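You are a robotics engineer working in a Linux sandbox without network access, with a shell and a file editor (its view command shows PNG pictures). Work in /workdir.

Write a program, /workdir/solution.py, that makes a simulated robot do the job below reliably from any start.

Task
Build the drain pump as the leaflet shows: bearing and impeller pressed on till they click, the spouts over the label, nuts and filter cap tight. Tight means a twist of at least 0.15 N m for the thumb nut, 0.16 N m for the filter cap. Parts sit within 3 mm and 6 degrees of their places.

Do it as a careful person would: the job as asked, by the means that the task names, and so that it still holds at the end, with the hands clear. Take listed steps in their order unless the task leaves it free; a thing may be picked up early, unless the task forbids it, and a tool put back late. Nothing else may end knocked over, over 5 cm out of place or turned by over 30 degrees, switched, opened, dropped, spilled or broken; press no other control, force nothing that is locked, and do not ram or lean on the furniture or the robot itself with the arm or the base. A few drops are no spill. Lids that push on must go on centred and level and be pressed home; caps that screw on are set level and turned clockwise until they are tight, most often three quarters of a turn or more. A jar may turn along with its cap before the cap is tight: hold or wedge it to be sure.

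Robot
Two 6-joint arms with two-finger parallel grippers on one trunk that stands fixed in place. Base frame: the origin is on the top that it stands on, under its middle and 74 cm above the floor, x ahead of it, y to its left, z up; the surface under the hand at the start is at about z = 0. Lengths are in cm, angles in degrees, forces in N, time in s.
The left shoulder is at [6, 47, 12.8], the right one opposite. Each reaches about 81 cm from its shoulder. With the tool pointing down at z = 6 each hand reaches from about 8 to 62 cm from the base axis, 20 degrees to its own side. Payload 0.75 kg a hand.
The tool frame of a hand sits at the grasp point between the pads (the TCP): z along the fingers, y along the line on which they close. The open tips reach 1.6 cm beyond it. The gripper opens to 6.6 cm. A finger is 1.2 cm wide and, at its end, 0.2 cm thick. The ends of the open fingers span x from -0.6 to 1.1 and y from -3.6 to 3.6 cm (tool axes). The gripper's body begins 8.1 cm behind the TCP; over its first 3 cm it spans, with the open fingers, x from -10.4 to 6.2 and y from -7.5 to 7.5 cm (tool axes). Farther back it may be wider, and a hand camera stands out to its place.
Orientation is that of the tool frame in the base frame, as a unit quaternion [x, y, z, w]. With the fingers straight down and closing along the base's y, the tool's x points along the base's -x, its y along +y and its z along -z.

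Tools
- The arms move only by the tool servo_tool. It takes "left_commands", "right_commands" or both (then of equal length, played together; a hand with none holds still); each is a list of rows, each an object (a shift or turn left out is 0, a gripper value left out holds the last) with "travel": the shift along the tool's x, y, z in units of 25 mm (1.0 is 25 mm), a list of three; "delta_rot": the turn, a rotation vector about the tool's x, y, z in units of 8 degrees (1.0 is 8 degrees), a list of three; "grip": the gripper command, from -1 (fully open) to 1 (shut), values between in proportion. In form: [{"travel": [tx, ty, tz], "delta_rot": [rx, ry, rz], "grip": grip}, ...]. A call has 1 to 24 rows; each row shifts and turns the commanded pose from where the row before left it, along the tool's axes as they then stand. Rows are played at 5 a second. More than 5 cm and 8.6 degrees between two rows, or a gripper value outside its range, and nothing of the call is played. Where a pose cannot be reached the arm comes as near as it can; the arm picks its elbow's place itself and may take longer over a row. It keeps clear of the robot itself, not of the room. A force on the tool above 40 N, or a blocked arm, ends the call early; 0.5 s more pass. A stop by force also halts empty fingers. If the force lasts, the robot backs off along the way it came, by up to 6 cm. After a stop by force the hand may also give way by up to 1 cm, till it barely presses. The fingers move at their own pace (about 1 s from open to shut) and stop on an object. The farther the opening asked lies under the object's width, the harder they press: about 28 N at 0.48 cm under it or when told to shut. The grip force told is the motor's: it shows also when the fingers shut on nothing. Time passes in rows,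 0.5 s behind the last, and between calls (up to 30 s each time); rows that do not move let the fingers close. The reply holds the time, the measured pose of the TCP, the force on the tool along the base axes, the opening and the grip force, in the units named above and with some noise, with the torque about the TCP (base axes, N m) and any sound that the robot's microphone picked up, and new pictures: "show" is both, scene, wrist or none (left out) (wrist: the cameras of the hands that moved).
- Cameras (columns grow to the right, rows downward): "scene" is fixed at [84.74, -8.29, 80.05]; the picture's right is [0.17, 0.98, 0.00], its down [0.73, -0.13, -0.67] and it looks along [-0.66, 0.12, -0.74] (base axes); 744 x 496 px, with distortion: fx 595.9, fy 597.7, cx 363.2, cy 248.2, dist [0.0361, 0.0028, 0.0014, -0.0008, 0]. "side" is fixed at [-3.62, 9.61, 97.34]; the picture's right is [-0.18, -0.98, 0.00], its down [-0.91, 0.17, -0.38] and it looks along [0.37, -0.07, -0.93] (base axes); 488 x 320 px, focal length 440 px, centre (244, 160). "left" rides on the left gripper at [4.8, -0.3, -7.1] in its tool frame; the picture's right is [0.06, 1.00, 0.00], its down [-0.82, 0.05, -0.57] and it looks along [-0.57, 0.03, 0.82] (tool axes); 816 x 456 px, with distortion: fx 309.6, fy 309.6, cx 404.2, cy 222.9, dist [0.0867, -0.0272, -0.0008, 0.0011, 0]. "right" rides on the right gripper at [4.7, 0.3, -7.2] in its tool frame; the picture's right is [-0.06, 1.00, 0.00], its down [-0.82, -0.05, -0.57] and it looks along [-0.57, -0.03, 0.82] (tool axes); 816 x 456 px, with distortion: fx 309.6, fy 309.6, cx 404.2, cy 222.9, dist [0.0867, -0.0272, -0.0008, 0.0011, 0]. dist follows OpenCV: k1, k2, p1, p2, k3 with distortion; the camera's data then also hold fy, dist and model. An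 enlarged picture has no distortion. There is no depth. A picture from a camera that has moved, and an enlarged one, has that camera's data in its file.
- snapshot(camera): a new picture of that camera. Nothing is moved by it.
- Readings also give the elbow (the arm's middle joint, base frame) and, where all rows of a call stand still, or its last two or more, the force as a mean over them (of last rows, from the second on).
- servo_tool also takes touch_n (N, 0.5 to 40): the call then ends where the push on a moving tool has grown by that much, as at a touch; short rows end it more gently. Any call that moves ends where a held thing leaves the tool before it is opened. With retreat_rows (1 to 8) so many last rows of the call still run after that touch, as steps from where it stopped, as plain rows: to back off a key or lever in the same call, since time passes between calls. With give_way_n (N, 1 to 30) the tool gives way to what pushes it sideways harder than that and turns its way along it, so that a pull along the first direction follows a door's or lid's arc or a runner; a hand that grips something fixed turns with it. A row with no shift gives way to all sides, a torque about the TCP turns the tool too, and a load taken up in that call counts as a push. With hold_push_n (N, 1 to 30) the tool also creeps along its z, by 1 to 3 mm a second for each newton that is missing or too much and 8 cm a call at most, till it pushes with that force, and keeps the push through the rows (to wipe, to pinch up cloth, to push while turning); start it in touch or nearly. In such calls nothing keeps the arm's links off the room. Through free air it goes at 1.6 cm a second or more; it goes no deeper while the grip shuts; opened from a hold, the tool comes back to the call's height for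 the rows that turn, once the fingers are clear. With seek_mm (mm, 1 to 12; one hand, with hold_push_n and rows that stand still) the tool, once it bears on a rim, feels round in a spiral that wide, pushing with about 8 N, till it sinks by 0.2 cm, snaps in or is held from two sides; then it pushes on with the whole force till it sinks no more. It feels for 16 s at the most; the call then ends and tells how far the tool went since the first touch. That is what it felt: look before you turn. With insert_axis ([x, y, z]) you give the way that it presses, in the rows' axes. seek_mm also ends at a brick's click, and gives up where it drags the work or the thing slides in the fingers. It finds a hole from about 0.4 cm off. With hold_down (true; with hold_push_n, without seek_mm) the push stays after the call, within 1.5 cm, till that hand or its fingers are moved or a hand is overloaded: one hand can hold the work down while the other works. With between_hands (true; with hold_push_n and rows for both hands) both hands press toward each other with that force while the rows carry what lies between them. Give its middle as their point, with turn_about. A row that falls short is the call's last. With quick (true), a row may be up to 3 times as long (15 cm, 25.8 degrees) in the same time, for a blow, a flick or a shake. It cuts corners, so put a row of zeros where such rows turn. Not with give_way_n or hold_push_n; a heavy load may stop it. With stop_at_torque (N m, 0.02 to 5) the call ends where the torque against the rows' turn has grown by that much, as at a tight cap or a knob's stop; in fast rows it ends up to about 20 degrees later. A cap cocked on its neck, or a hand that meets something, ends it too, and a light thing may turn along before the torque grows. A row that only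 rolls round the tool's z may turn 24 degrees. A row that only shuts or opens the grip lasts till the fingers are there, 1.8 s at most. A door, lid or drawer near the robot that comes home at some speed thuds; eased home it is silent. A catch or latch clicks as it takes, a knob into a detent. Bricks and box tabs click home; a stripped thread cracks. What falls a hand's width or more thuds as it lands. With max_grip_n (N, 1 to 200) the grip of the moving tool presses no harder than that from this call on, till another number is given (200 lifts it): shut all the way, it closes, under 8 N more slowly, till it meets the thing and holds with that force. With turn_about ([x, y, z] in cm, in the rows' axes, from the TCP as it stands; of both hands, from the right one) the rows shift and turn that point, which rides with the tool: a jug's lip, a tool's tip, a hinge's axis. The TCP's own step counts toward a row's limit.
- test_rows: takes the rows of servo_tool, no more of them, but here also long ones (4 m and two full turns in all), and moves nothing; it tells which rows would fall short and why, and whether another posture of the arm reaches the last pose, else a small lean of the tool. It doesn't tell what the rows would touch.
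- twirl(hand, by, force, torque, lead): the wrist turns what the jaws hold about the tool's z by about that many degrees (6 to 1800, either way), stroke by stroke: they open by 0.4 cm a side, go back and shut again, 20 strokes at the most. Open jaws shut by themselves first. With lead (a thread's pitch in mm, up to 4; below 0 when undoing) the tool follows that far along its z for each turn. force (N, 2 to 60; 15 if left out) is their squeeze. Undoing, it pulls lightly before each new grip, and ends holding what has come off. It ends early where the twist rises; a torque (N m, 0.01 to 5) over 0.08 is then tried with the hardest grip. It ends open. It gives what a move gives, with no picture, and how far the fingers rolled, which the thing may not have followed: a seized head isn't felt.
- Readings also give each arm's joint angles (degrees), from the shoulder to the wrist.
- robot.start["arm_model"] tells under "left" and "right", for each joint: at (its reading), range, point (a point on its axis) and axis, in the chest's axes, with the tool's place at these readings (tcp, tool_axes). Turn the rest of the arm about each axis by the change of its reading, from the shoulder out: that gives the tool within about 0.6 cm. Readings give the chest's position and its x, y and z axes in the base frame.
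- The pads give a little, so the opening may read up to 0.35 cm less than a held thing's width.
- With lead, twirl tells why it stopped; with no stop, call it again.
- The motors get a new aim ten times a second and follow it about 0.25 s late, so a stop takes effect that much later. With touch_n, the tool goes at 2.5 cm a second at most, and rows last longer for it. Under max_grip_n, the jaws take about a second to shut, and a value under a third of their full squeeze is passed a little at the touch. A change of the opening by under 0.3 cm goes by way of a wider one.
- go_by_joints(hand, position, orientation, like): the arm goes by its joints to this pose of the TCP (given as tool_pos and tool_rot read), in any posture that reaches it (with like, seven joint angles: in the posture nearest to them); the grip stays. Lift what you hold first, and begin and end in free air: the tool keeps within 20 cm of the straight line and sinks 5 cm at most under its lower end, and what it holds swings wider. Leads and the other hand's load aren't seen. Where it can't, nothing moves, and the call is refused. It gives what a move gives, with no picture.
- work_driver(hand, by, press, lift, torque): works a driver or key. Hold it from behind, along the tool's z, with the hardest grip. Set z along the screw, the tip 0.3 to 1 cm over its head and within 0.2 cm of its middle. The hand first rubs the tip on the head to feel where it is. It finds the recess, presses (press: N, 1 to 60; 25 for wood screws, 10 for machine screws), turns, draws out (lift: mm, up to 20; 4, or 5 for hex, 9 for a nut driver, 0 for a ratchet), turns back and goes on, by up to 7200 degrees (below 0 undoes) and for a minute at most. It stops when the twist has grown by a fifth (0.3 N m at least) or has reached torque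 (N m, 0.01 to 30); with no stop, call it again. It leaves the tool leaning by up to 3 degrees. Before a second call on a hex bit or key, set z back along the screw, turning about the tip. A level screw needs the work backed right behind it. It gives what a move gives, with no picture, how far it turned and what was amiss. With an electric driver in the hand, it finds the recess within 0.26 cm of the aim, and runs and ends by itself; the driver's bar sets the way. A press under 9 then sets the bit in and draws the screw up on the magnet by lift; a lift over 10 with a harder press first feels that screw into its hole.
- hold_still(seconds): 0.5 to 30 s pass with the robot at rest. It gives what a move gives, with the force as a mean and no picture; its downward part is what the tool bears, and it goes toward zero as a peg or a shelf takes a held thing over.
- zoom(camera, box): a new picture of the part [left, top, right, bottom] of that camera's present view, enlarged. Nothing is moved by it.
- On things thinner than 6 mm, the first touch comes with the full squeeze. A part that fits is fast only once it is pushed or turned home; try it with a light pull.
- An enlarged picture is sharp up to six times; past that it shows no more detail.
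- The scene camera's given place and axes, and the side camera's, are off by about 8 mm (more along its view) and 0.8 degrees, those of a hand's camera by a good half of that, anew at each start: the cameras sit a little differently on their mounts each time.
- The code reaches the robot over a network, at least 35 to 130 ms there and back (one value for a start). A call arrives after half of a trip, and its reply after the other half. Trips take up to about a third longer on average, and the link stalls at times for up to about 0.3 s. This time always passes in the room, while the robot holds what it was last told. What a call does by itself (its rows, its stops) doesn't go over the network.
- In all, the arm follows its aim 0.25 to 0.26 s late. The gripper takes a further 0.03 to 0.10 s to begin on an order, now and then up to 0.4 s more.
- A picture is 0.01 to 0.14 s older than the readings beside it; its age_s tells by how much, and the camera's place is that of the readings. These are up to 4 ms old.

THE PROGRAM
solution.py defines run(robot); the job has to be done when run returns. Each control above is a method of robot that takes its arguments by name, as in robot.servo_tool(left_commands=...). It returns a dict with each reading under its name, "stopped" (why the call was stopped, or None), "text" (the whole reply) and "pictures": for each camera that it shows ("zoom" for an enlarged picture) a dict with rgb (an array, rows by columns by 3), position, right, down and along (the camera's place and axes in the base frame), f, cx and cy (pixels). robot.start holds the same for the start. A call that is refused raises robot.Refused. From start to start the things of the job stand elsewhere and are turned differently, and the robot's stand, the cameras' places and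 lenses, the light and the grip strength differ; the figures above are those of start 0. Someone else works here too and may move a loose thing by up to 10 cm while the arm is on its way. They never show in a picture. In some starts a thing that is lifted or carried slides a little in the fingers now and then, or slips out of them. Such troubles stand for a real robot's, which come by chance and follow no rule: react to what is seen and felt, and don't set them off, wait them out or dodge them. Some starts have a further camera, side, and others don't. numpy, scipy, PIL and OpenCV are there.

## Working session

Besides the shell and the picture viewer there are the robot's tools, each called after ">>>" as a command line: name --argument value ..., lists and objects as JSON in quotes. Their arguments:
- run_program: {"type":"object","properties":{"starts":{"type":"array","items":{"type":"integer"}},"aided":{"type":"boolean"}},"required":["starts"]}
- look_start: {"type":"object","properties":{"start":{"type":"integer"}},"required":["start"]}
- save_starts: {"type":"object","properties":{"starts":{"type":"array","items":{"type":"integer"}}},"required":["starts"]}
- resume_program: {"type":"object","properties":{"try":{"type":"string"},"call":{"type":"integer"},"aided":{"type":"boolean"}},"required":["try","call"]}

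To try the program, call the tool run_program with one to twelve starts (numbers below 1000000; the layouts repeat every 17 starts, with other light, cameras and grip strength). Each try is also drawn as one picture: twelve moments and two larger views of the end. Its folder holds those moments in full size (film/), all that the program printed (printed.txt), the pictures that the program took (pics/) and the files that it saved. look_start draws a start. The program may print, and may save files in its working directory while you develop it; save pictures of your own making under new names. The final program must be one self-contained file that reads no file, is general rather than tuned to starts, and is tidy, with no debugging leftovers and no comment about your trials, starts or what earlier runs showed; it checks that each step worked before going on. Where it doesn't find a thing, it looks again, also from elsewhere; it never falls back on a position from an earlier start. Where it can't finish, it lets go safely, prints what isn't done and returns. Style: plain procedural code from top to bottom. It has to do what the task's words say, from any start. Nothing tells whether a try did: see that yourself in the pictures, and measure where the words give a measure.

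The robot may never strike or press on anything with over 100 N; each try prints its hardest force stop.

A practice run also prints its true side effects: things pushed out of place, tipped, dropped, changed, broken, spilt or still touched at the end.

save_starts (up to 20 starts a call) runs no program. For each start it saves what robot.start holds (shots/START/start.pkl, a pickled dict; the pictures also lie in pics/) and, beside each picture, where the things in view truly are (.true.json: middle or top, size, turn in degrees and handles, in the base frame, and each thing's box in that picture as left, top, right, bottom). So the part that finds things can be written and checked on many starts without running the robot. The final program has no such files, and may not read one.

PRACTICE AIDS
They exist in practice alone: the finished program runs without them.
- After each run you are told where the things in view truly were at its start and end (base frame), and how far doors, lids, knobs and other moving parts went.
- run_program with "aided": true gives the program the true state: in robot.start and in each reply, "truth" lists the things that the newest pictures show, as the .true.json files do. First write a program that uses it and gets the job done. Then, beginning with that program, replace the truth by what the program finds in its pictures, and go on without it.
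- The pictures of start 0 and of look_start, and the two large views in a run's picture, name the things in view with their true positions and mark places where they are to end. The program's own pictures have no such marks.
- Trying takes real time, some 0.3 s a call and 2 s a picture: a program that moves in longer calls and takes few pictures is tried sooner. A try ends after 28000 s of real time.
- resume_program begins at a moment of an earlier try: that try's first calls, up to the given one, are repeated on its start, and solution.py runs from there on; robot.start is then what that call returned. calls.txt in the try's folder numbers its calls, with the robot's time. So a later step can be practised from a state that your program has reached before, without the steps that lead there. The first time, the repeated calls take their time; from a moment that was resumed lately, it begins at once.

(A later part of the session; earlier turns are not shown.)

```bash
cd /workdir; python3 -c "
import json,pickle
for s in range(17):
    d=pickle.load(open(f'shots/{s}/start.pkl','rb'))
    print('---',s,d['left_tool_pos'],d['right_tool_pos'],d['chest position'],[ (c,p['rgb'].shape,p['position'].tolist(),p['f']) for c,p in d['pictures'].items()], d['arm_model']['left']['point'][0])
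    T={}
    for c in ['scene','side','left','right']:
        for t in json.load(open(f'shots/{s}/pics/000_{c}.true.json'))['things']:
            T[(t['name'],tuple(t['centre']))]=t
    for k,t in sorted(T.items()): print('  ',t['name'],t['centre'],t['size'],t['yaw'],t['tilt'],t['foot_top_z'])
"
python3 -c "
from PIL import Image
for n,rng in enumerate([range(0,6),range(6,12),range(12,17)]):
    M=Image.new('RGB',(744*2,496*3))
    for i,s in enumerate(rng):
        M.paste(Image.open(f'shots/{s}/pics/000_scene.png'),(744*(i%2),496*(i//2)))
    M.save(f'pics/m_scene{n}.png')
"
```

```text
--- 0 [29.84, 29.5, 34.54] [28.72, -0.96, 23.35] [-0.01, 0.01, 12.79] [('scene', (496, 744, 3), [84.74, -8.29, 80.05], 595.9), ('right', (456, 816, 3), [24.03, -0.55, 30.5], 309.6), ('left', (456, 816, 3), [25.17, 29.21, 41.71], 309.6), ('side', (320, 488, 3), [-3.62, 9.61, 97.34], 439.6)] [6.0, 47.0, -4.8]
   brass bearing [34.7, 26.0, 1.5] [2.8, 2.7, 1.2] 25.0 0 [0.9, 2.1]
   drain pump kit board [43.1, 0.8, 0.9] [90.0, 54.0, 1.7] -89.0 0 [0.0, 1.7]
   filter cap [24.1, -7.9, 2.9] [5.8, 5.8, 3.9] -147.0 0 [0.9, 4.8]
   fluff filter [16.7, 34.2, 3.5] [3.8, 3.8, 5.2] 163.0 0 [0.9, 6.1]
   impeller [41.0, 19.5, 1.7] [3.4, 3.4, 1.6] 29.0 0 [0.9, 2.5]
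   leaflet [60.2, 1.1, 14.2] [42.0, 19.3, 26.5] -89.0 0 [0.9, 27.4]
   magnet rotor [27.6, 18.1, 4.0] [1.9, 1.9, 6.2] -60.0 0 [0.9, 7.1]
   pump housing [40.6, -14.3, 4.7] [11.6, 13.4, 7.6] -84.0 0 [0.9, 8.5]
   pump motor [27.2, 5.6, 5.6] [13.2, 11.8, 9.3] 97.0 0 [0.9, 10.2]
   seal ring [34.3, 19.2, 2.0] [6.2, 6.2, 0.5] -89.0 0 [1.7, 2.2]
   thumb nut [16.9, -24.1, 1.7] [2.2, 2.1, 1.6] 46.0 0 [0.9, 2.5]
   thumb nut [22.3, -32.2, 1.7] [2.2, 2.1, 1.6] 97.0 0 [0.9, 2.5]
   thumb nut [37.9, -3.2, 1.7] [2.2, 2.1, 1.6] 132.0 0 [0.9, 2.5]
--- 1 [32.73, 32.94, 29.7] [28.48, -3.06, 23.4] [-0.01, 0.0, 12.79] [('scene', (496, 744, 3), [80.82, 46.24, 78.29], 609.4), ('right', (456, 816, 3), [23.82, -2.67, 30.53], 309.6), ('left', (456, 816, 3), [28.16, 32.61, 36.88], 309.6), ('side', (320, 488, 3), [-18.42, 19.23, 141.13], 439.6)] [6.0, 47.0, -4.8]
   brass bearing [24.3, 11.4, 1.5] [2.8, 2.7, 1.2] -61.0 0 [0.9, 2.1]
   drain pump kit board [41.2, 3.2, 0.9] [90.0, 54.0, 1.7] -89.0 0 [0.0, 1.7]
   filter cap [24.4, -32.3, 2.9] [5.8, 5.8, 3.9] -105.0 0 [0.9, 4.8]
   fluff filter [40.3, 19.7, 3.5] [3.8, 3.8, 5.2] -120.0 0 [0.9, 6.1]
   impeller [25.2, 40.2, 1.7] [3.4, 3.4, 1.6] -139.0 0 [0.9, 2.5]
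   leaflet [58.3, 3.6, 14.2] [42.0, 19.3, 26.5] -89.0 0 [0.9, 27.4]
   magnet rotor [16.1, -1.7, 4.0] [1.9, 1.9, 6.2] 35.0 0 [0.9, 7.1]
   pump housing [41.6, -28.7, 4.7] [11.6, 13.4, 7.6] -73.0 0 [0.9, 8.5]
   pump motor [38.3, 6.5, 5.6] [13.2, 11.8, 9.3] 145.0 0 [0.9, 10.2]
   seal ring [32.4, 21.6, 2.0] [6.2, 6.2, 0.5] -89.0 0 [1.7, 2.2]
   thumb nut [14.9, -17.4, 1.7] [2.2, 2.1, 1.6] 71.0 0 [0.9, 2.5]
   thumb nut [18.5, 3.7, 1.7] [2.2, 2.1, 1.6] -100.0 0 [0.9, 2.5]
   thumb nut [38.2, -8.7, 1.7] [2.2, 2.1, 1.6] -124.0 0 [0.9, 2.5]
--- 2 [35.17, 22.58, 23.62] [26.6, -11.03, 28.24] [0.0, 0.01, 12.8] [('scene', (496, 744, 3), [-11.45, 42.71, 83.08], 675.1), ('right', (456, 816, 3), [21.96, -10.63, 35.36], 309.6), ('left', (456, 816, 3), [30.59, 22.17, 30.8], 309.6), ('side', (320, 488, 3), [-14.68, 7.37, 134.08], 439.6)] [6.0, 47.0, -4.8]
   brass bearing [15.6, 18.5, 1.5] [2.8, 2.7, 1.2] 149.0 0 [0.9, 2.1]
   drain pump kit board [41.5, -2.5, 0.9] [90.0, 54.0, 1.7] -90.0 0 [0.0, 1.7]
   filter cap [16.6, -26.4, 2.9] [5.8, 5.8, 3.9] -179.0 0 [0.9, 4.8]
   fluff filter [43.6, 25.3, 3.5] [3.8, 3.8, 5.2] 160.0 0 [0.9, 6.1]
   impeller [35.6, 8.9, 1.7] [3.4, 3.4, 1.6] 113.0 0 [0.9, 2.5]
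   leaflet [58.6, -2.6, 14.2] [42.0, 19.3, 26.5] -90.0 0 [0.9, 27.4]
   magnet rotor [40.4, 17.0, 4.0] [1.9, 1.9, 6.2] 112.0 0 [0.9, 7.1]
   pump housing [36.8, -22.9, 4.7] [11.6, 13.4, 7.6] -90.0 0 [0.9, 8.5]
   pump motor [18.3, -0.6, 5.6] [13.2, 11.8, 9.3] -109.0 0 [0.9, 10.2]
   seal ring [33.2, 16.1, 2.0] [6.2, 6.2, 0.5] -90.0 0 [1.7, 2.2]
   thumb nut [18.9, 13.8, 1.7] [2.2, 2.1, 1.6] -91.0 0 [0.9, 2.5]
   thumb nut [35.1, -35.3, 1.7] [2.2, 2.1, 1.6] -126.0 0 [0.9, 2.5]
   thumb nut [41.0, -3.4, 1.7] [2.2, 2.1, 1.6] -147.0 0 [0.9, 2.5]
--- 3 [34.32, 8.08, 23.4] [34.75, -23.07, 23.55] [-0.01, 0.01, 12.81] [('scene', (496, 744, 3), [85.91, 7.12, 75.93], 588.0), ('right', (456, 816, 3), [30.14, -22.73, 30.74], 309.6), ('left', (456, 816, 3), [29.64, 7.58, 30.59], 309.6), ('side', (320, 488, 3), [-15.28, -2.03, 100.86], 422.7)] [6.0, 47.0, -4.8]
   brass bearing [43.2, 15.2, 1.5] [2.8, 2.7, 1.2] 152.0 0 [0.9, 2.1]
   drain pump kit board [40.8, -5.1, 0.9] [90.0, 54.0, 1.7] -92.0 0 [0.0, 1.7]
   filter cap [38.6, -36.7, 2.9] [5.8, 5.8, 3.9] 7.0 0 [0.9, 4.8]
   fluff filter [22.7, 0.5, 3.5] [3.8, 3.8, 5.2] 41.0 0 [0.9, 6.1]
   impeller [40.2, 27.2, 1.7] [3.4, 3.4, 1.6] -110.0 0 [0.9, 2.5]
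   leaflet [57.8, -5.8, 14.2] [42.0, 19.3, 26.5] -92.0 0 [0.9, 27.4]
   magnet rotor [23.2, -10.2, 4.0] [1.9, 1.9, 6.2] 135.0 0 [0.9, 7.1]
   pump housing [35.4, -25.4, 4.7] [11.6, 13.4, 7.6] -92.0 0 [0.9, 8.5]
   pump motor [36.7, -6.2, 5.6] [13.2, 11.8, 9.3] 154.0 0 [0.9, 10.2]
   seal ring [33.0, 13.7, 2.0] [6.2, 6.2, 0.5] -92.0 0 [1.7, 2.2]
   thumb nut [14.9, -33.1, 1.7] [2.2, 2.1, 1.6] -125.0 0 [0.9, 2.5]
   thumb nut [31.8, -37.1, 1.7] [2.2, 2.1, 1.6] 100.0 0 [0.9, 2.5]
   thumb nut [34.1, 6.6, 1.7] [2.2, 2.1, 1.6] -89.0 0 [0.9, 2.5]
--- 4 [27.78, 21.99, 30.05] [28.32, -5.0, 26.39] [-0.0, -0.0, 12.81] [('scene', (496, 744, 3), [73.26, -28.87, 85.88], 524.2), ('right', (456, 816, 3), [23.66, -4.65, 33.56], 309.6), ('left', (456, 816, 3), [23.13, 21.56, 37.22], 309.6), ('side', (320, 488, 3), [-16.31, -17.06, 138.38], 439.6)] [6.0, 47.0, -4.8]
   brass bearing [36.8, 33.4, 1.5] [2.8, 2.7, 1.2] 2.0 0 [0.9, 2.1]
   drain pump kit board [41.9, 8.4, 0.9] [90.0, 54.0, 1.7] -88.0 0 [0.0, 1.7]
   filter cap [35.5, -30.9, 2.9] [5.8, 5.8, 3.9] -110.0 0 [0.9, 4.8]
   fluff filter [21.2, 44.8, 3.5] [3.8, 3.8, 5.2] -138.0 0 [0.9, 6.1]
   impeller [17.1, 19.5, 1.7] [3.4, 3.4, 1.6] -68.0 0 [0.9, 2.5]
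   leaflet [59.0, 9.1, 14.2] [42.0, 19.3, 26.5] -88.0 0 [0.9, 27.4]
   magnet rotor [30.2, 45.9, 4.0] [1.9, 1.9, 6.2] 87.0 0 [0.9, 7.1]
   pump housing [38.5, -7.9, 4.7] [11.6, 13.4, 7.6] -19.0 0 [0.9, 8.5]
   pump motor [40.1, 14.1, 5.6] [13.2, 11.8, 9.3] -101.0 0 [0.9, 10.2]
   seal ring [32.7, 26.5, 2.0] [6.2, 6.2, 0.5] -88.0 0 [1.7, 2.2]
   thumb nut [20.0, 1.0, 1.7] [2.2, 2.1, 1.6] 73.0 0 [0.9, 2.5]
   thumb nut [21.0, 12.5, 1.7] [2.2, 2.1, 1.6] 5.0 0 [0.9, 2.5]
   thumb nut [27.4, -24.6, 1.7] [2.2, 2.1, 1.6] -151.0 0 [0.9, 2.5]
--- 5 [30.25, 18.4, 28.72] [34.11, -8.62, 23.45] [0.0, -0.01, 12.81] [('scene', (496, 744, 3), [77.7, 35.29, 70.66], 536.5), ('right', (456, 816, 3), [29.44, -8.27, 30.59], 309.6), ('left', (456, 816, 3), [25.53, 17.98, 35.86], 309.6), ('side', (320, 488, 3), [-21.31, -13.39, 130.32], 439.6)] [6.0, 47.0, -4.8]
   brass bearing [14.6, 4.5, 1.2] [2.8, 2.7, 1.2] -94.0 49 [-0.3, 2.6]
   drain pump kit board [42.1, 1.6, 0.9] [90.0, 54.0, 1.7] -92.0 0 [0.0, 1.7]
   filter cap [42.6, -14.3, 2.9] [5.8, 5.8, 3.9] -60.0 0 [0.9, 4.8]
   fluff filter [28.5, 12.6, 3.5] [3.8, 3.8, 5.2] 121.0 0 [0.9, 6.1]
   impeller [25.8, 27.7, 1.7] [3.4, 3.4, 1.6] -107.0 0 [0.9, 2.5]
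   leaflet [59.2, 1.0, 14.2] [42.0, 19.3, 26.5] -92.0 0 [0.9, 27.4]
   magnet rotor [27.4, 6.0, 4.0] [1.9, 1.9, 6.2] -38.0 0 [0.9, 7.1]
   pump housing [17.9, -10.2, 4.7] [11.6, 13.4, 7.6] -101.0 0 [0.9, 8.5]
   pump motor [38.8, 1.5, 5.6] [13.2, 11.8, 9.3] -176.0 0 [0.9, 10.2]
   seal ring [34.2, 20.3, 2.0] [6.2, 6.2, 0.5] -92.0 0 [1.7, 2.2]
   thumb nut [15.4, -25.1, 1.7] [2.2, 2.1, 1.6] -130.0 0 [0.9, 2.5]
   thumb nut [17.1, 9.8, 1.7] [2.2, 2.1, 1.6] -151.0 0 [0.9, 2.5]
   thumb nut [31.1, -18.2, 1.7] [2.2, 2.1, 1.6] -150.0 0 [0.9, 2.5]
--- 6 [32.75, 13.25, 23.5] [31.48, -15.84, 23.52] [0.01, 0.02, 12.81] [('scene', (496, 744, 3), [-24.06, 33.93, 78.06], 522.3), ('right', (456, 816, 3), [26.82, -15.5, 30.7], 309.6), ('left', (456, 816, 3), [28.02, 12.86, 30.69], 309.6), ('side', (320, 488, 3), [3.92, -24.69, 101.06], 308.1)] [6.0, 47.0, -4.8]
   brass bearing [35.5, 21.1, 1.5] [2.8, 2.7, 1.2] -34.0 0 [0.9, 2.1]
   drain pump kit board [43.2, -5.0, 0.9] [90.0, 54.0, 1.7] -90.0 0 [0.0, 1.7]
   filter cap [36.7, -15.6, 2.9] [5.8, 5.8, 3.9] -33.0 0 [0.9, 4.8]
   fluff filter [12.1, 11.1, 1.9] [3.8, 3.8, 5.2] 86.0 90 [-0.4, 4.1]
   impeller [15.3, 18.8, 1.4] [3.4, 3.4, 1.6] 121.0 23 [-0.3, 3.1]
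   leaflet [60.3, -5.0, 14.2] [42.0, 19.3, 26.5] -90.0 0 [0.9, 27.4]
   magnet rotor [24.6, 24.6, 4.0] [1.9, 1.9, 6.2] 103.0 0 [0.9, 7.1]
   pump housing [19.0, -5.8, 4.7] [11.6, 13.4, 7.6] -179.0 0 [0.9, 8.5]
   pump motor [37.4, 1.5, 5.6] [13.2, 11.8, 9.3] 93.0 0 [0.9, 10.2]
   seal ring [34.7, 13.5, 2.0] [6.2, 6.2, 0.5] -90.0 0 [1.7, 2.2]
   thumb nut [21.6, 11.8, 1.7] [2.2, 2.1, 1.6] -111.0 0 [0.9, 2.5]
   thumb nut [28.6, -41.0, 1.7] [2.2, 2.1, 1.6] -3.0 0 [0.9, 2.5]
   thumb nut [45.2, -15.0, 1.7] [2.2, 2.1, 1.6] -77.0 0 [0.9, 2.5]
--- 7 [29.49, 19.64, 25.87] [33.65, -10.44, 26.44] [0.0, -0.0, 12.8] [('scene', (496, 744, 3), [-18.72, 33.25, 86.18], 609.2), ('right', (456, 816, 3), [28.99, -10.02, 33.62], 309.6), ('left', (456, 816, 3), [24.89, 19.33, 33.03], 309.6), ('side', (320, 488, 3), [-16.47, -6.7, 135.43], 439.6)] [6.0, 47.0, -4.8]
   brass bearing [25.8, 23.4, 1.5] [2.8, 2.7, 1.2] 54.0 0 [0.9, 2.1]
   drain pump kit board [42.3, -3.8, 0.9] [90.0, 54.0, 1.7] -91.0 0 [0.0, 1.7]
   filter cap [18.1, -35.8, 2.9] [5.8, 5.8, 3.9] 109.0 0 [0.9, 4.8]
   fluff filter [29.3, 30.8, 3.5] [3.8, 3.8, 5.2] 5.0 0 [0.9, 6.1]
   impeller [18.1, 24.1, 1.7] [3.4, 3.4, 1.6] 129.0 0 [0.9, 2.5]
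   leaflet [59.4, -4.1, 14.2] [42.0, 19.3, 26.5] -91.0 0 [0.9, 27.4]
   magnet rotor [24.9, -22.1, 4.0] [1.9, 1.9, 6.2] -50.0 0 [0.9, 7.1]
   pump housing [37.4, -24.3, 4.7] [11.6, 13.4, 7.6] -91.0 0 [0.9, 8.5]
   pump motor [23.8, -3.5, 5.6] [13.2, 11.8, 9.3] -166.0 0 [0.9, 10.2]
   seal ring [34.1, 14.8, 2.0] [6.2, 6.2, 0.5] -91.0 0 [1.7, 2.2]
   thumb nut [26.8, -42.6, 1.7] [2.2, 2.1, 1.6] -94.0 0 [0.9, 2.5]
   thumb nut [36.1, -15.0, 1.7] [2.2, 2.1, 1.6] -113.0 0 [0.9, 2.5]
   thumb nut [40.6, 3.8, 1.7] [2.2, 2.1, 1.6] -9.0 0 [0.9, 2.5]
--- 8 [32.27, 14.29, 23.49] [31.66, -15.49, 23.51] [-0.01, -0.0, 12.82] [('scene', (496, 744, 3), [76.92, 26.75, 76.99], 576.9), ('right', (456, 816, 3), [26.97, -15.06, 30.7], 309.6), ('left', (456, 816, 3), [27.63, 14.01, 30.64], 309.6), ('side', (320, 488, 3), [2.6, -9.55, 104.02], 395.8)] [6.0, 47.0, -4.8]
   brass bearing [26.2, 24.3, 1.5] [2.8, 2.7, 1.2] -114.0 0 [0.9, 2.1]
   drain pump kit board [41.5, -7.0, 0.9] [90.0, 54.0, 1.7] -87.0 0 [0.0, 1.7]
   filter cap [40.3, -13.8, 2.9] [5.8, 5.8, 3.9] -110.0 0 [0.9, 4.8]
   fluff filter [34.6, 26.9, 3.5] [3.8, 3.8, 5.2] -150.0 0 [0.9, 6.1]
   impeller [43.7, 1.6, 1.7] [3.4, 3.4, 1.6] -86.0 0 [0.9, 2.5]
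   leaflet [58.6, -6.1, 14.2] [42.0, 19.3, 26.5] -87.0 0 [0.9, 27.4]
   magnet rotor [30.4, 3.3, 4.0] [1.9, 1.9, 6.2] -1.0 0 [0.9, 7.1]
   pump housing [31.6, -37.2, 4.7] [11.6, 13.4, 7.6] 18.0 0 [0.9, 8.5]
   pump motor [21.8, -10.8, 5.6] [13.2, 11.8, 9.3] 180.0 0 [0.9, 10.2]
   seal ring [32.1, 11.1, 2.0] [6.2, 6.2, 0.5] -87.0 0 [1.7, 2.2]
   thumb nut [14.8, -32.6, 1.0] [2.2, 2.1, 1.6] 137.0 19 [-0.3, 2.2]
   thumb nut [19.7, -23.1, 1.7] [2.2, 2.1, 1.6] -69.0 0 [0.9, 2.5]
   thumb nut [43.6, -34.3, 1.7] [2.2, 2.1, 1.6] 56.0 0 [0.9, 2.5]
--- 9 [28.75, 1.84, 23.41] [38.4, -29.83, 23.63] [-0.01, 0.01, 12.8] [('scene', (496, 744, 3), [75.33, 6.16, 89.33], 516.5), ('right', (456, 816, 3), [33.76, -29.53, 30.81], 309.6), ('left', (456, 816, 3), [23.98, 1.41, 30.56], 309.6), ('side', (320, 488, 3), [-15.13, 65.59, 119.47], 439.6)] [6.0, 47.0, -4.8]
   brass bearing [34.5, 36.0, 1.5] [2.8, 2.7, 1.2] 119.0 0 [0.9, 2.1]
   drain pump kit board [42.9, -2.7, 0.9] [90.0, 54.0, 1.7] -90.0 0 [0.0, 1.7]
   filter cap [37.0, -33.6, 2.9] [5.8, 5.8, 3.9] -175.0 0 [0.9, 4.8]
   fluff filter [39.4, 6.1, 3.5] [3.8, 3.8, 5.2] -81.0 0 [0.9, 6.1]
   impeller [46.7, 0.1, 1.7] [3.4, 3.4, 1.6] -13.0 0 [0.9, 2.5]
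   leaflet [60.0, -2.7, 14.2] [42.0, 19.3, 26.5] -90.0 0 [0.9, 27.4]
   magnet rotor [34.6, -14.3, 4.0] [1.9, 1.9, 6.2] -58.0 0 [0.9, 7.1]
   pump housing [38.3, -23.2, 4.7] [11.6, 13.4, 7.6] -90.0 0 [0.9, 8.5]
   pump motor [13.0, -22.9, 5.3] [13.2, 11.8, 9.3] 53.0 5 [0.0, 10.7]
   seal ring [34.4, 15.8, 2.0] [6.2, 6.2, 0.5] -90.0 0 [1.7, 2.2]
   thumb nut [19.1, 2.4, 1.7] [2.2, 2.1, 1.6] -112.0 0 [0.9, 2.5]
   thumb nut [25.8, -14.5, 1.7] [2.2, 2.1, 1.6] -164.0 0 [0.9, 2.5]
   thumb nut [28.4, 10.2, 1.7] [2.2, 2.1, 1.6] 5.0 0 [0.9, 2.5]
--- 10 [27.84, 7.9, 27.64] [35.43, -22.1, 23.61] [0.01, 0.01, 12.79] [('scene', (496, 744, 3), [85.43, 33.5, 67.35], 551.8), ('right', (456, 816, 3), [30.75, -21.74, 30.76], 309.6), ('left', (456, 816, 3), [23.16, 7.56, 34.83], 309.6), ('side', (320, 488, 3), [4.7, -5.31, 107.42], 385.0)] [6.0, 47.0, -4.8]
   brass bearing [34.3, 25.0, 1.5] [2.8, 2.7, 1.2] -30.0 0 [0.9, 2.1]
   drain pump kit board [40.6, -4.5, 0.9] [90.0, 54.0, 1.7] -90.0 0 [0.0, 1.7]
   filter cap [26.9, -39.8, 2.9] [5.8, 5.8, 3.9] -125.0 0 [0.9, 4.8]
   fluff filter [37.9, 33.6, 3.5] [3.8, 3.8, 5.2] -115.0 0 [0.9, 6.1]
   impeller [24.1, 13.3, 1.7] [3.4, 3.4, 1.6] -48.0 0 [0.9, 2.5]
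   leaflet [57.6, -4.6, 14.2] [42.0, 19.3, 26.5] -90.0 0 [0.9, 27.4]
   magnet rotor [43.7, -4.1, 4.0] [1.9, 1.9, 6.2] 3.0 0 [0.9, 7.1]
   pump housing [38.6, -18.8, 4.7] [11.6, 13.4, 7.6] 90.0 0 [0.9, 8.5]
   pump motor [18.9, -22.5, 5.6] [13.2, 11.8, 9.3] -43.0 0 [0.9, 10.2]
   seal ring [32.2, 14.1, 2.0] [6.2, 6.2, 0.5] -90.0 0 [1.7, 2.2]
   thumb nut [16.3, -2.5, 1.7] [2.2, 2.1, 1.6] 94.0 0 [0.9, 2.5]
   thumb nut [23.6, -10.9, 1.7] [2.2, 2.1, 1.6] 109.0 0 [0.9, 2.5]
   thumb nut [36.6, -30.3, 1.7] [2.2, 2.1, 1.6] 130.0 0 [0.9, 2.5]
--- 11 [35.5, 22.04, 23.54] [34.03, -8.71, 23.44] [-0.0, 0.0, 12.79] [('scene', (496, 744, 3), [83.42, -13.91, 89.88], 619.2), ('right', (456, 816, 3), [29.38, -8.31, 30.6], 309.6), ('left', (456, 816, 3), [30.92, 21.61, 30.76], 309.6), ('side', (320, 488, 3), [-1.0, -20.89, 104.16], 373.1)] [6.0, 47.0, -4.8]
   brass bearing [16.7, -0.4, 1.5] [2.8, 2.7, 1.2] 28.0 0 [0.9, 2.1]
   drain pump kit board [41.9, 1.3, 0.9] [90.0, 54.0, 1.7] -90.0 0 [0.0, 1.7]
   filter cap [16.1, -25.8, 2.9] [5.8, 5.8, 3.9] 115.0 0 [0.9, 4.8]
   fluff filter [43.3, 19.5, 3.5] [3.8, 3.8, 5.2] -10.0 0 [0.9, 6.1]
   impeller [36.4, 39.2, 1.7] [3.4, 3.4, 1.6] 167.0 0 [0.9, 2.5]
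   leaflet [59.0, 1.2, 14.2] [42.0, 19.3, 26.5] -90.0 0 [0.9, 27.4]
   magnet rotor [16.1, 24.9, 4.0] [1.9, 1.9, 6.2] 22.0 0 [0.9, 7.1]
   pump housing [35.2, -38.0, 4.7] [11.6, 13.4, 7.6] -86.0 0 [0.9, 8.5]
   pump motor [30.2, 5.3, 5.6] [13.2, 11.8, 9.3] -17.0 0 [0.9, 10.2]
   seal ring [33.5, 19.9, 2.0] [6.2, 6.2, 0.5] -90.0 0 [1.7, 2.2]
   thumb nut [34.1, -6.8, 1.7] [2.2, 2.1, 1.6] 9.0 0 [0.9, 2.5]
   thumb nut [39.8, -8.6, 1.7] [2.2, 2.1, 1.6] -60.0 0 [0.9, 2.5]
   thumb nut [42.1, -27.4, 1.7] [2.2, 2.1, 1.6] 175.0 0 [0.9, 2.5]
--- 12 [33.01, 12.52, 23.37] [31.85, -15.23, 26.95] [0.02, -0.01, 12.79] [('scene', (496, 744, 3), [-17.94, -44.49, 77.42], 581.5), ('right', (456, 816, 3), [27.18, -14.86, 34.13], 309.6), ('left', (456, 816, 3), [28.27, 12.15, 30.56], 309.6), ('side', (320, 488, 3), [-21.76, -9.7, 128.27], 439.6)] [6.0, 47.0, -4.8]
   brass bearing [46.2, 1.9, 1.5] [2.8, 2.7, 1.2] 142.0 0 [0.9, 2.1]
   drain pump kit board [42.2, -6.6, 0.9] [90.0, 54.0, 1.7] -92.0 0 [0.0, 1.7]
   filter cap [31.1, -20.4, 2.9] [5.8, 5.8, 3.9] -167.0 0 [0.9, 4.8]
   fluff filter [19.5, 14.3, 3.5] [3.8, 3.8, 5.2] 38.0 0 [0.9, 6.1]
   impeller [24.4, 26.1, 1.7] [3.4, 3.4, 1.6] 163.0 0 [0.9, 2.5]
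   leaflet [59.3, -7.2, 14.2] [42.0, 19.3, 26.5] -92.0 0 [0.9, 27.4]
   magnet rotor [44.5, 12.7, 4.0] [1.9, 1.9, 6.2] -66.0 0 [0.9, 7.1]
   pump housing [17.7, -11.6, 4.7] [11.6, 13.4, 7.6] -87.0 0 [0.9, 8.5]
   pump motor [36.3, -6.4, 5.6] [13.2, 11.8, 9.3] -92.0 0 [0.9, 10.2]
   seal ring [34.4, 12.2, 2.0] [6.2, 6.2, 0.5] -92.0 0 [1.7, 2.2]
   thumb nut [18.4, -31.4, 1.7] [2.2, 2.1, 1.6] -95.0 0 [0.9, 2.5]
   thumb nut [25.8, -1.5, 1.7] [2.2, 2.1, 1.6] -70.0 0 [0.9, 2.5]
   thumb nut [40.6, -17.0, 1.7] [2.2, 2.1, 1.6] -14.0 0 [0.9, 2.5]
--- 13 [32.9, 12.74, 23.48] [31.14, -16.61, 23.6] [-0.0, -0.02, 12.8] [('scene', (496, 744, 3), [-20.3, 38.99, 73.76], 619.6), ('right', (456, 816, 3), [26.48, -16.23, 30.76], 309.6), ('left', (456, 816, 3), [28.23, 12.29, 30.66], 309.6), ('side', (320, 488, 3), [8.84, -10.94, 100.94], 383.5)] [6.0, 47.0, -4.8]
   brass bearing [17.2, 22.7, 1.5] [2.8, 2.7, 1.2] 26.0 0 [0.9, 2.1]
   drain pump kit board [42.0, -3.7, 0.9] [90.0, 54.0, 1.7] -92.0 0 [0.0, 1.7]
   filter cap [25.4, -35.7, 2.9] [5.8, 5.8, 3.9] -28.0 0 [0.9, 4.8]
   fluff filter [11.6, 4.6, 1.9] [3.8, 3.8, 5.2] -96.0 90 [-0.4, 4.1]
   impeller [15.8, 10.9, 1.7] [3.4, 3.4, 1.6] 75.0 0 [0.9, 2.5]
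   leaflet [59.1, -4.3, 14.2] [42.0, 19.3, 26.5] -92.0 0 [0.9, 27.4]
   magnet rotor [31.9, -10.1, 4.0] [1.9, 1.9, 6.2] 60.0 0 [0.9, 7.1]
   pump housing [41.0, -25.2, 4.7] [11.6, 13.4, 7.6] 1.0 0 [0.9, 8.5]
   pump motor [36.8, 1.4, 5.6] [13.2, 11.8, 9.3] 150.0 0 [0.9, 10.2]
   seal ring [34.1, 15.0, 2.0] [6.2, 6.2, 0.5] -92.0 0 [1.7, 2.2]
   thumb nut [16.4, -18.8, 1.7] [2.2, 2.1, 1.6] 8.0 0 [0.9, 2.5]
   thumb nut [22.6, -9.4, 1.7] [2.2, 2.1, 1.6] -170.0 0 [0.9, 2.5]
   thumb nut [25.0, -1.2, 1.7] [2.2, 2.1, 1.6] 147.0 0 [0.9, 2.5]
--- 14 [41.3, 36.99, 25.99] [28.66, -1.72, 23.31] [0.0, 0.0, 12.79] [('scene', (496, 744, 3), [85.69, -32.88, 68.35], 548.0), ('right', (456, 816, 3), [24.0, -1.25, 30.45], 309.6), ('left', (456, 816, 3), [36.8, 36.74, 33.21], 309.6), ('side', (320, 488, 3), [5.17, -2.35, 105.21], 344.3)] [6.0, 47.0, -4.8]
   brass bearing [44.3, 6.2, 1.5] [2.8, 2.7, 1.2] 35.0 0 [0.9, 2.1]
   drain pump kit board [43.4, -1.2, 0.9] [90.0, 54.0, 1.7] -90.0 0 [0.0, 1.7]
   filter cap [30.6, 0.9, 2.9] [5.8, 5.8, 3.9] 136.0 0 [0.9, 4.8]
   fluff filter [14.7, 15.7, 3.0] [3.8, 3.8, 5.2] -121.0 19 [-0.3, 6.4]
   impeller [45.3, 30.0, 1.7] [3.4, 3.4, 1.6] -99.0 0 [0.9, 2.5]
   leaflet [60.5, -1.3, 14.2] [42.0, 19.3, 26.5] -90.0 0 [0.9, 27.4]
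   magnet rotor [24.5, 24.2, 4.0] [1.9, 1.9, 6.2] 96.0 0 [0.9, 7.1]
   pump housing [14.8, -21.6, 4.5] [11.6, 13.4, 7.6] 168.0 12 [-0.8, 9.7]
   pump motor [16.1, 1.0, 5.6] [13.2, 11.8, 9.3] 78.0 0 [0.9, 10.2]
   seal ring [34.9, 17.3, 2.0] [6.2, 6.2, 0.5] -90.0 0 [1.7, 2.2]
   thumb nut [36.8, -33.9, 1.7] [2.2, 2.1, 1.6] 6.0 0 [0.9, 2.5]
   thumb nut [38.1, -12.2, 1.7] [2.2, 2.1, 1.6] -68.0 0 [0.9, 2.5]
   thumb nut [45.7, 11.3, 1.7] [2.2, 2.1, 1.6] 27.0 0 [0.9, 2.5]
--- 15 [33.73, 10.18, 23.45] [32.12, -14.35, 27.07] [0.0, -0.01, 12.8] [('scene', (496, 744, 3), [-31.54, -64.0, 111.5], 675.1), ('right', (456, 816, 3), [27.44, -13.97, 34.25], 309.6), ('left', (456, 816, 3), [29.05, 9.89, 30.6], 309.6), ('side', (320, 488, 3), [18.9, -17.69, 104.17], 439.6)] [6.0, 47.0, -4.8]
   brass bearing [17.1, 4.7, 1.5] [2.8, 2.7, 1.2] -63.0 0 [0.9, 2.1]
   drain pump kit board [42.9, -1.6, 0.9] [90.0, 54.0, 1.7] -90.0 0 [0.0, 1.7]
   filter cap [36.4, -36.5, 2.9] [5.8, 5.8, 3.9] 51.0 0 [0.9, 4.8]
   fluff filter [23.5, 23.0, 3.5] [3.8, 3.8, 5.2] 163.0 0 [0.9, 6.1]
   impeller [20.4, -6.2, 1.7] [3.4, 3.4, 1.6] -97.0 0 [0.9, 2.5]
   leaflet [60.0, -1.5, 14.2] [42.0, 19.3, 26.5] -90.0 0 [0.9, 27.4]
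   magnet rotor [29.8, 11.0, 4.0] [1.9, 1.9, 6.2] 16.0 0 [0.9, 7.1]
   pump housing [38.5, -22.1, 4.7] [11.6, 13.4, 7.6] -90.0 0 [0.9, 8.5]
   pump motor [32.0, -4.0, 5.6] [13.2, 11.8, 9.3] -121.0 0 [0.9, 10.2]
   seal ring [34.3, 16.9, 2.0] [6.2, 6.2, 0.5] -90.0 0 [1.7, 2.2]
   thumb nut [17.0, -27.6, 1.7] [2.2, 2.1, 1.6] 117.0 0 [0.9, 2.5]
   thumb nut [17.8, -13.9, 1.7] [2.2, 2.1, 1.6] 8.0 0 [0.9, 2.5]
   thumb nut [18.6, 12.4, 1.7] [2.2, 2.1, 1.6] 46.0 0 [0.9, 2.5]
--- 16 [33.66, 10.65, 23.46] [31.65, -15.61, 23.54] [0.01, -0.01, 12.81] [('scene', (496, 744, 3), [84.63, -4.9, 77.21], 534.4), ('right', (456, 816, 3), [26.99, -15.26, 30.72], 309.6), ('left', (456, 816, 3), [28.95, 10.19, 30.62], 309.6), ('side', (320, 488, 3), [-4.36, -0.99, 137.64], 439.6)] [6.0, 47.0, -4.8]
   brass bearing [28.8, -6.7, 1.5] [2.8, 2.7, 1.2] 37.0 0 [0.9, 2.1]
   drain pump kit board [43.8, -0.9, 0.9] [90.0, 54.0, 1.7] -90.0 0 [0.0, 1.7]
   filter cap [18.5, -29.7, 2.9] [5.8, 5.8, 3.9] 133.0 0 [0.9, 4.8]
   fluff filter [35.8, 2.4, 3.5] [3.8, 3.8, 5.2] 152.0 0 [0.9, 6.1]
   impeller [43.6, 13.1, 1.7] [3.4, 3.4, 1.6] -175.0 0 [0.9, 2.5]
   leaflet [60.9, -0.9, 14.2] [42.0, 19.3, 26.5] -90.0 0 [0.9, 27.4]
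   magnet rotor [42.7, 1.3, 4.0] [1.9, 1.9, 6.2] -82.0 0 [0.9, 7.1]
   pump housing [43.2, -29.0, 4.7] [11.6, 13.4, 7.6] 174.0 0 [0.9, 8.5]
   pump motor [17.2, 2.1, 5.7] [13.2, 11.8, 9.3] -90.0 11 [0.0, 11.4]
   seal ring [35.3, 17.6, 2.0] [6.2, 6.2, 0.5] -90.0 0 [1.7, 2.2]
   thumb nut [26.7, -11.7, 1.7] [2.2, 2.1, 1.6] -46.0 0 [0.9, 2.5]
   thumb nut [29.7, -35.6, 1.7] [2.2, 2.1, 1.6] -153.0 0 [0.9, 2.5]
   thumb nut [37.8, -9.7, 1.7] [2.2, 2.1, 1.6] -35.0 0 [0.9, 2.5]
```

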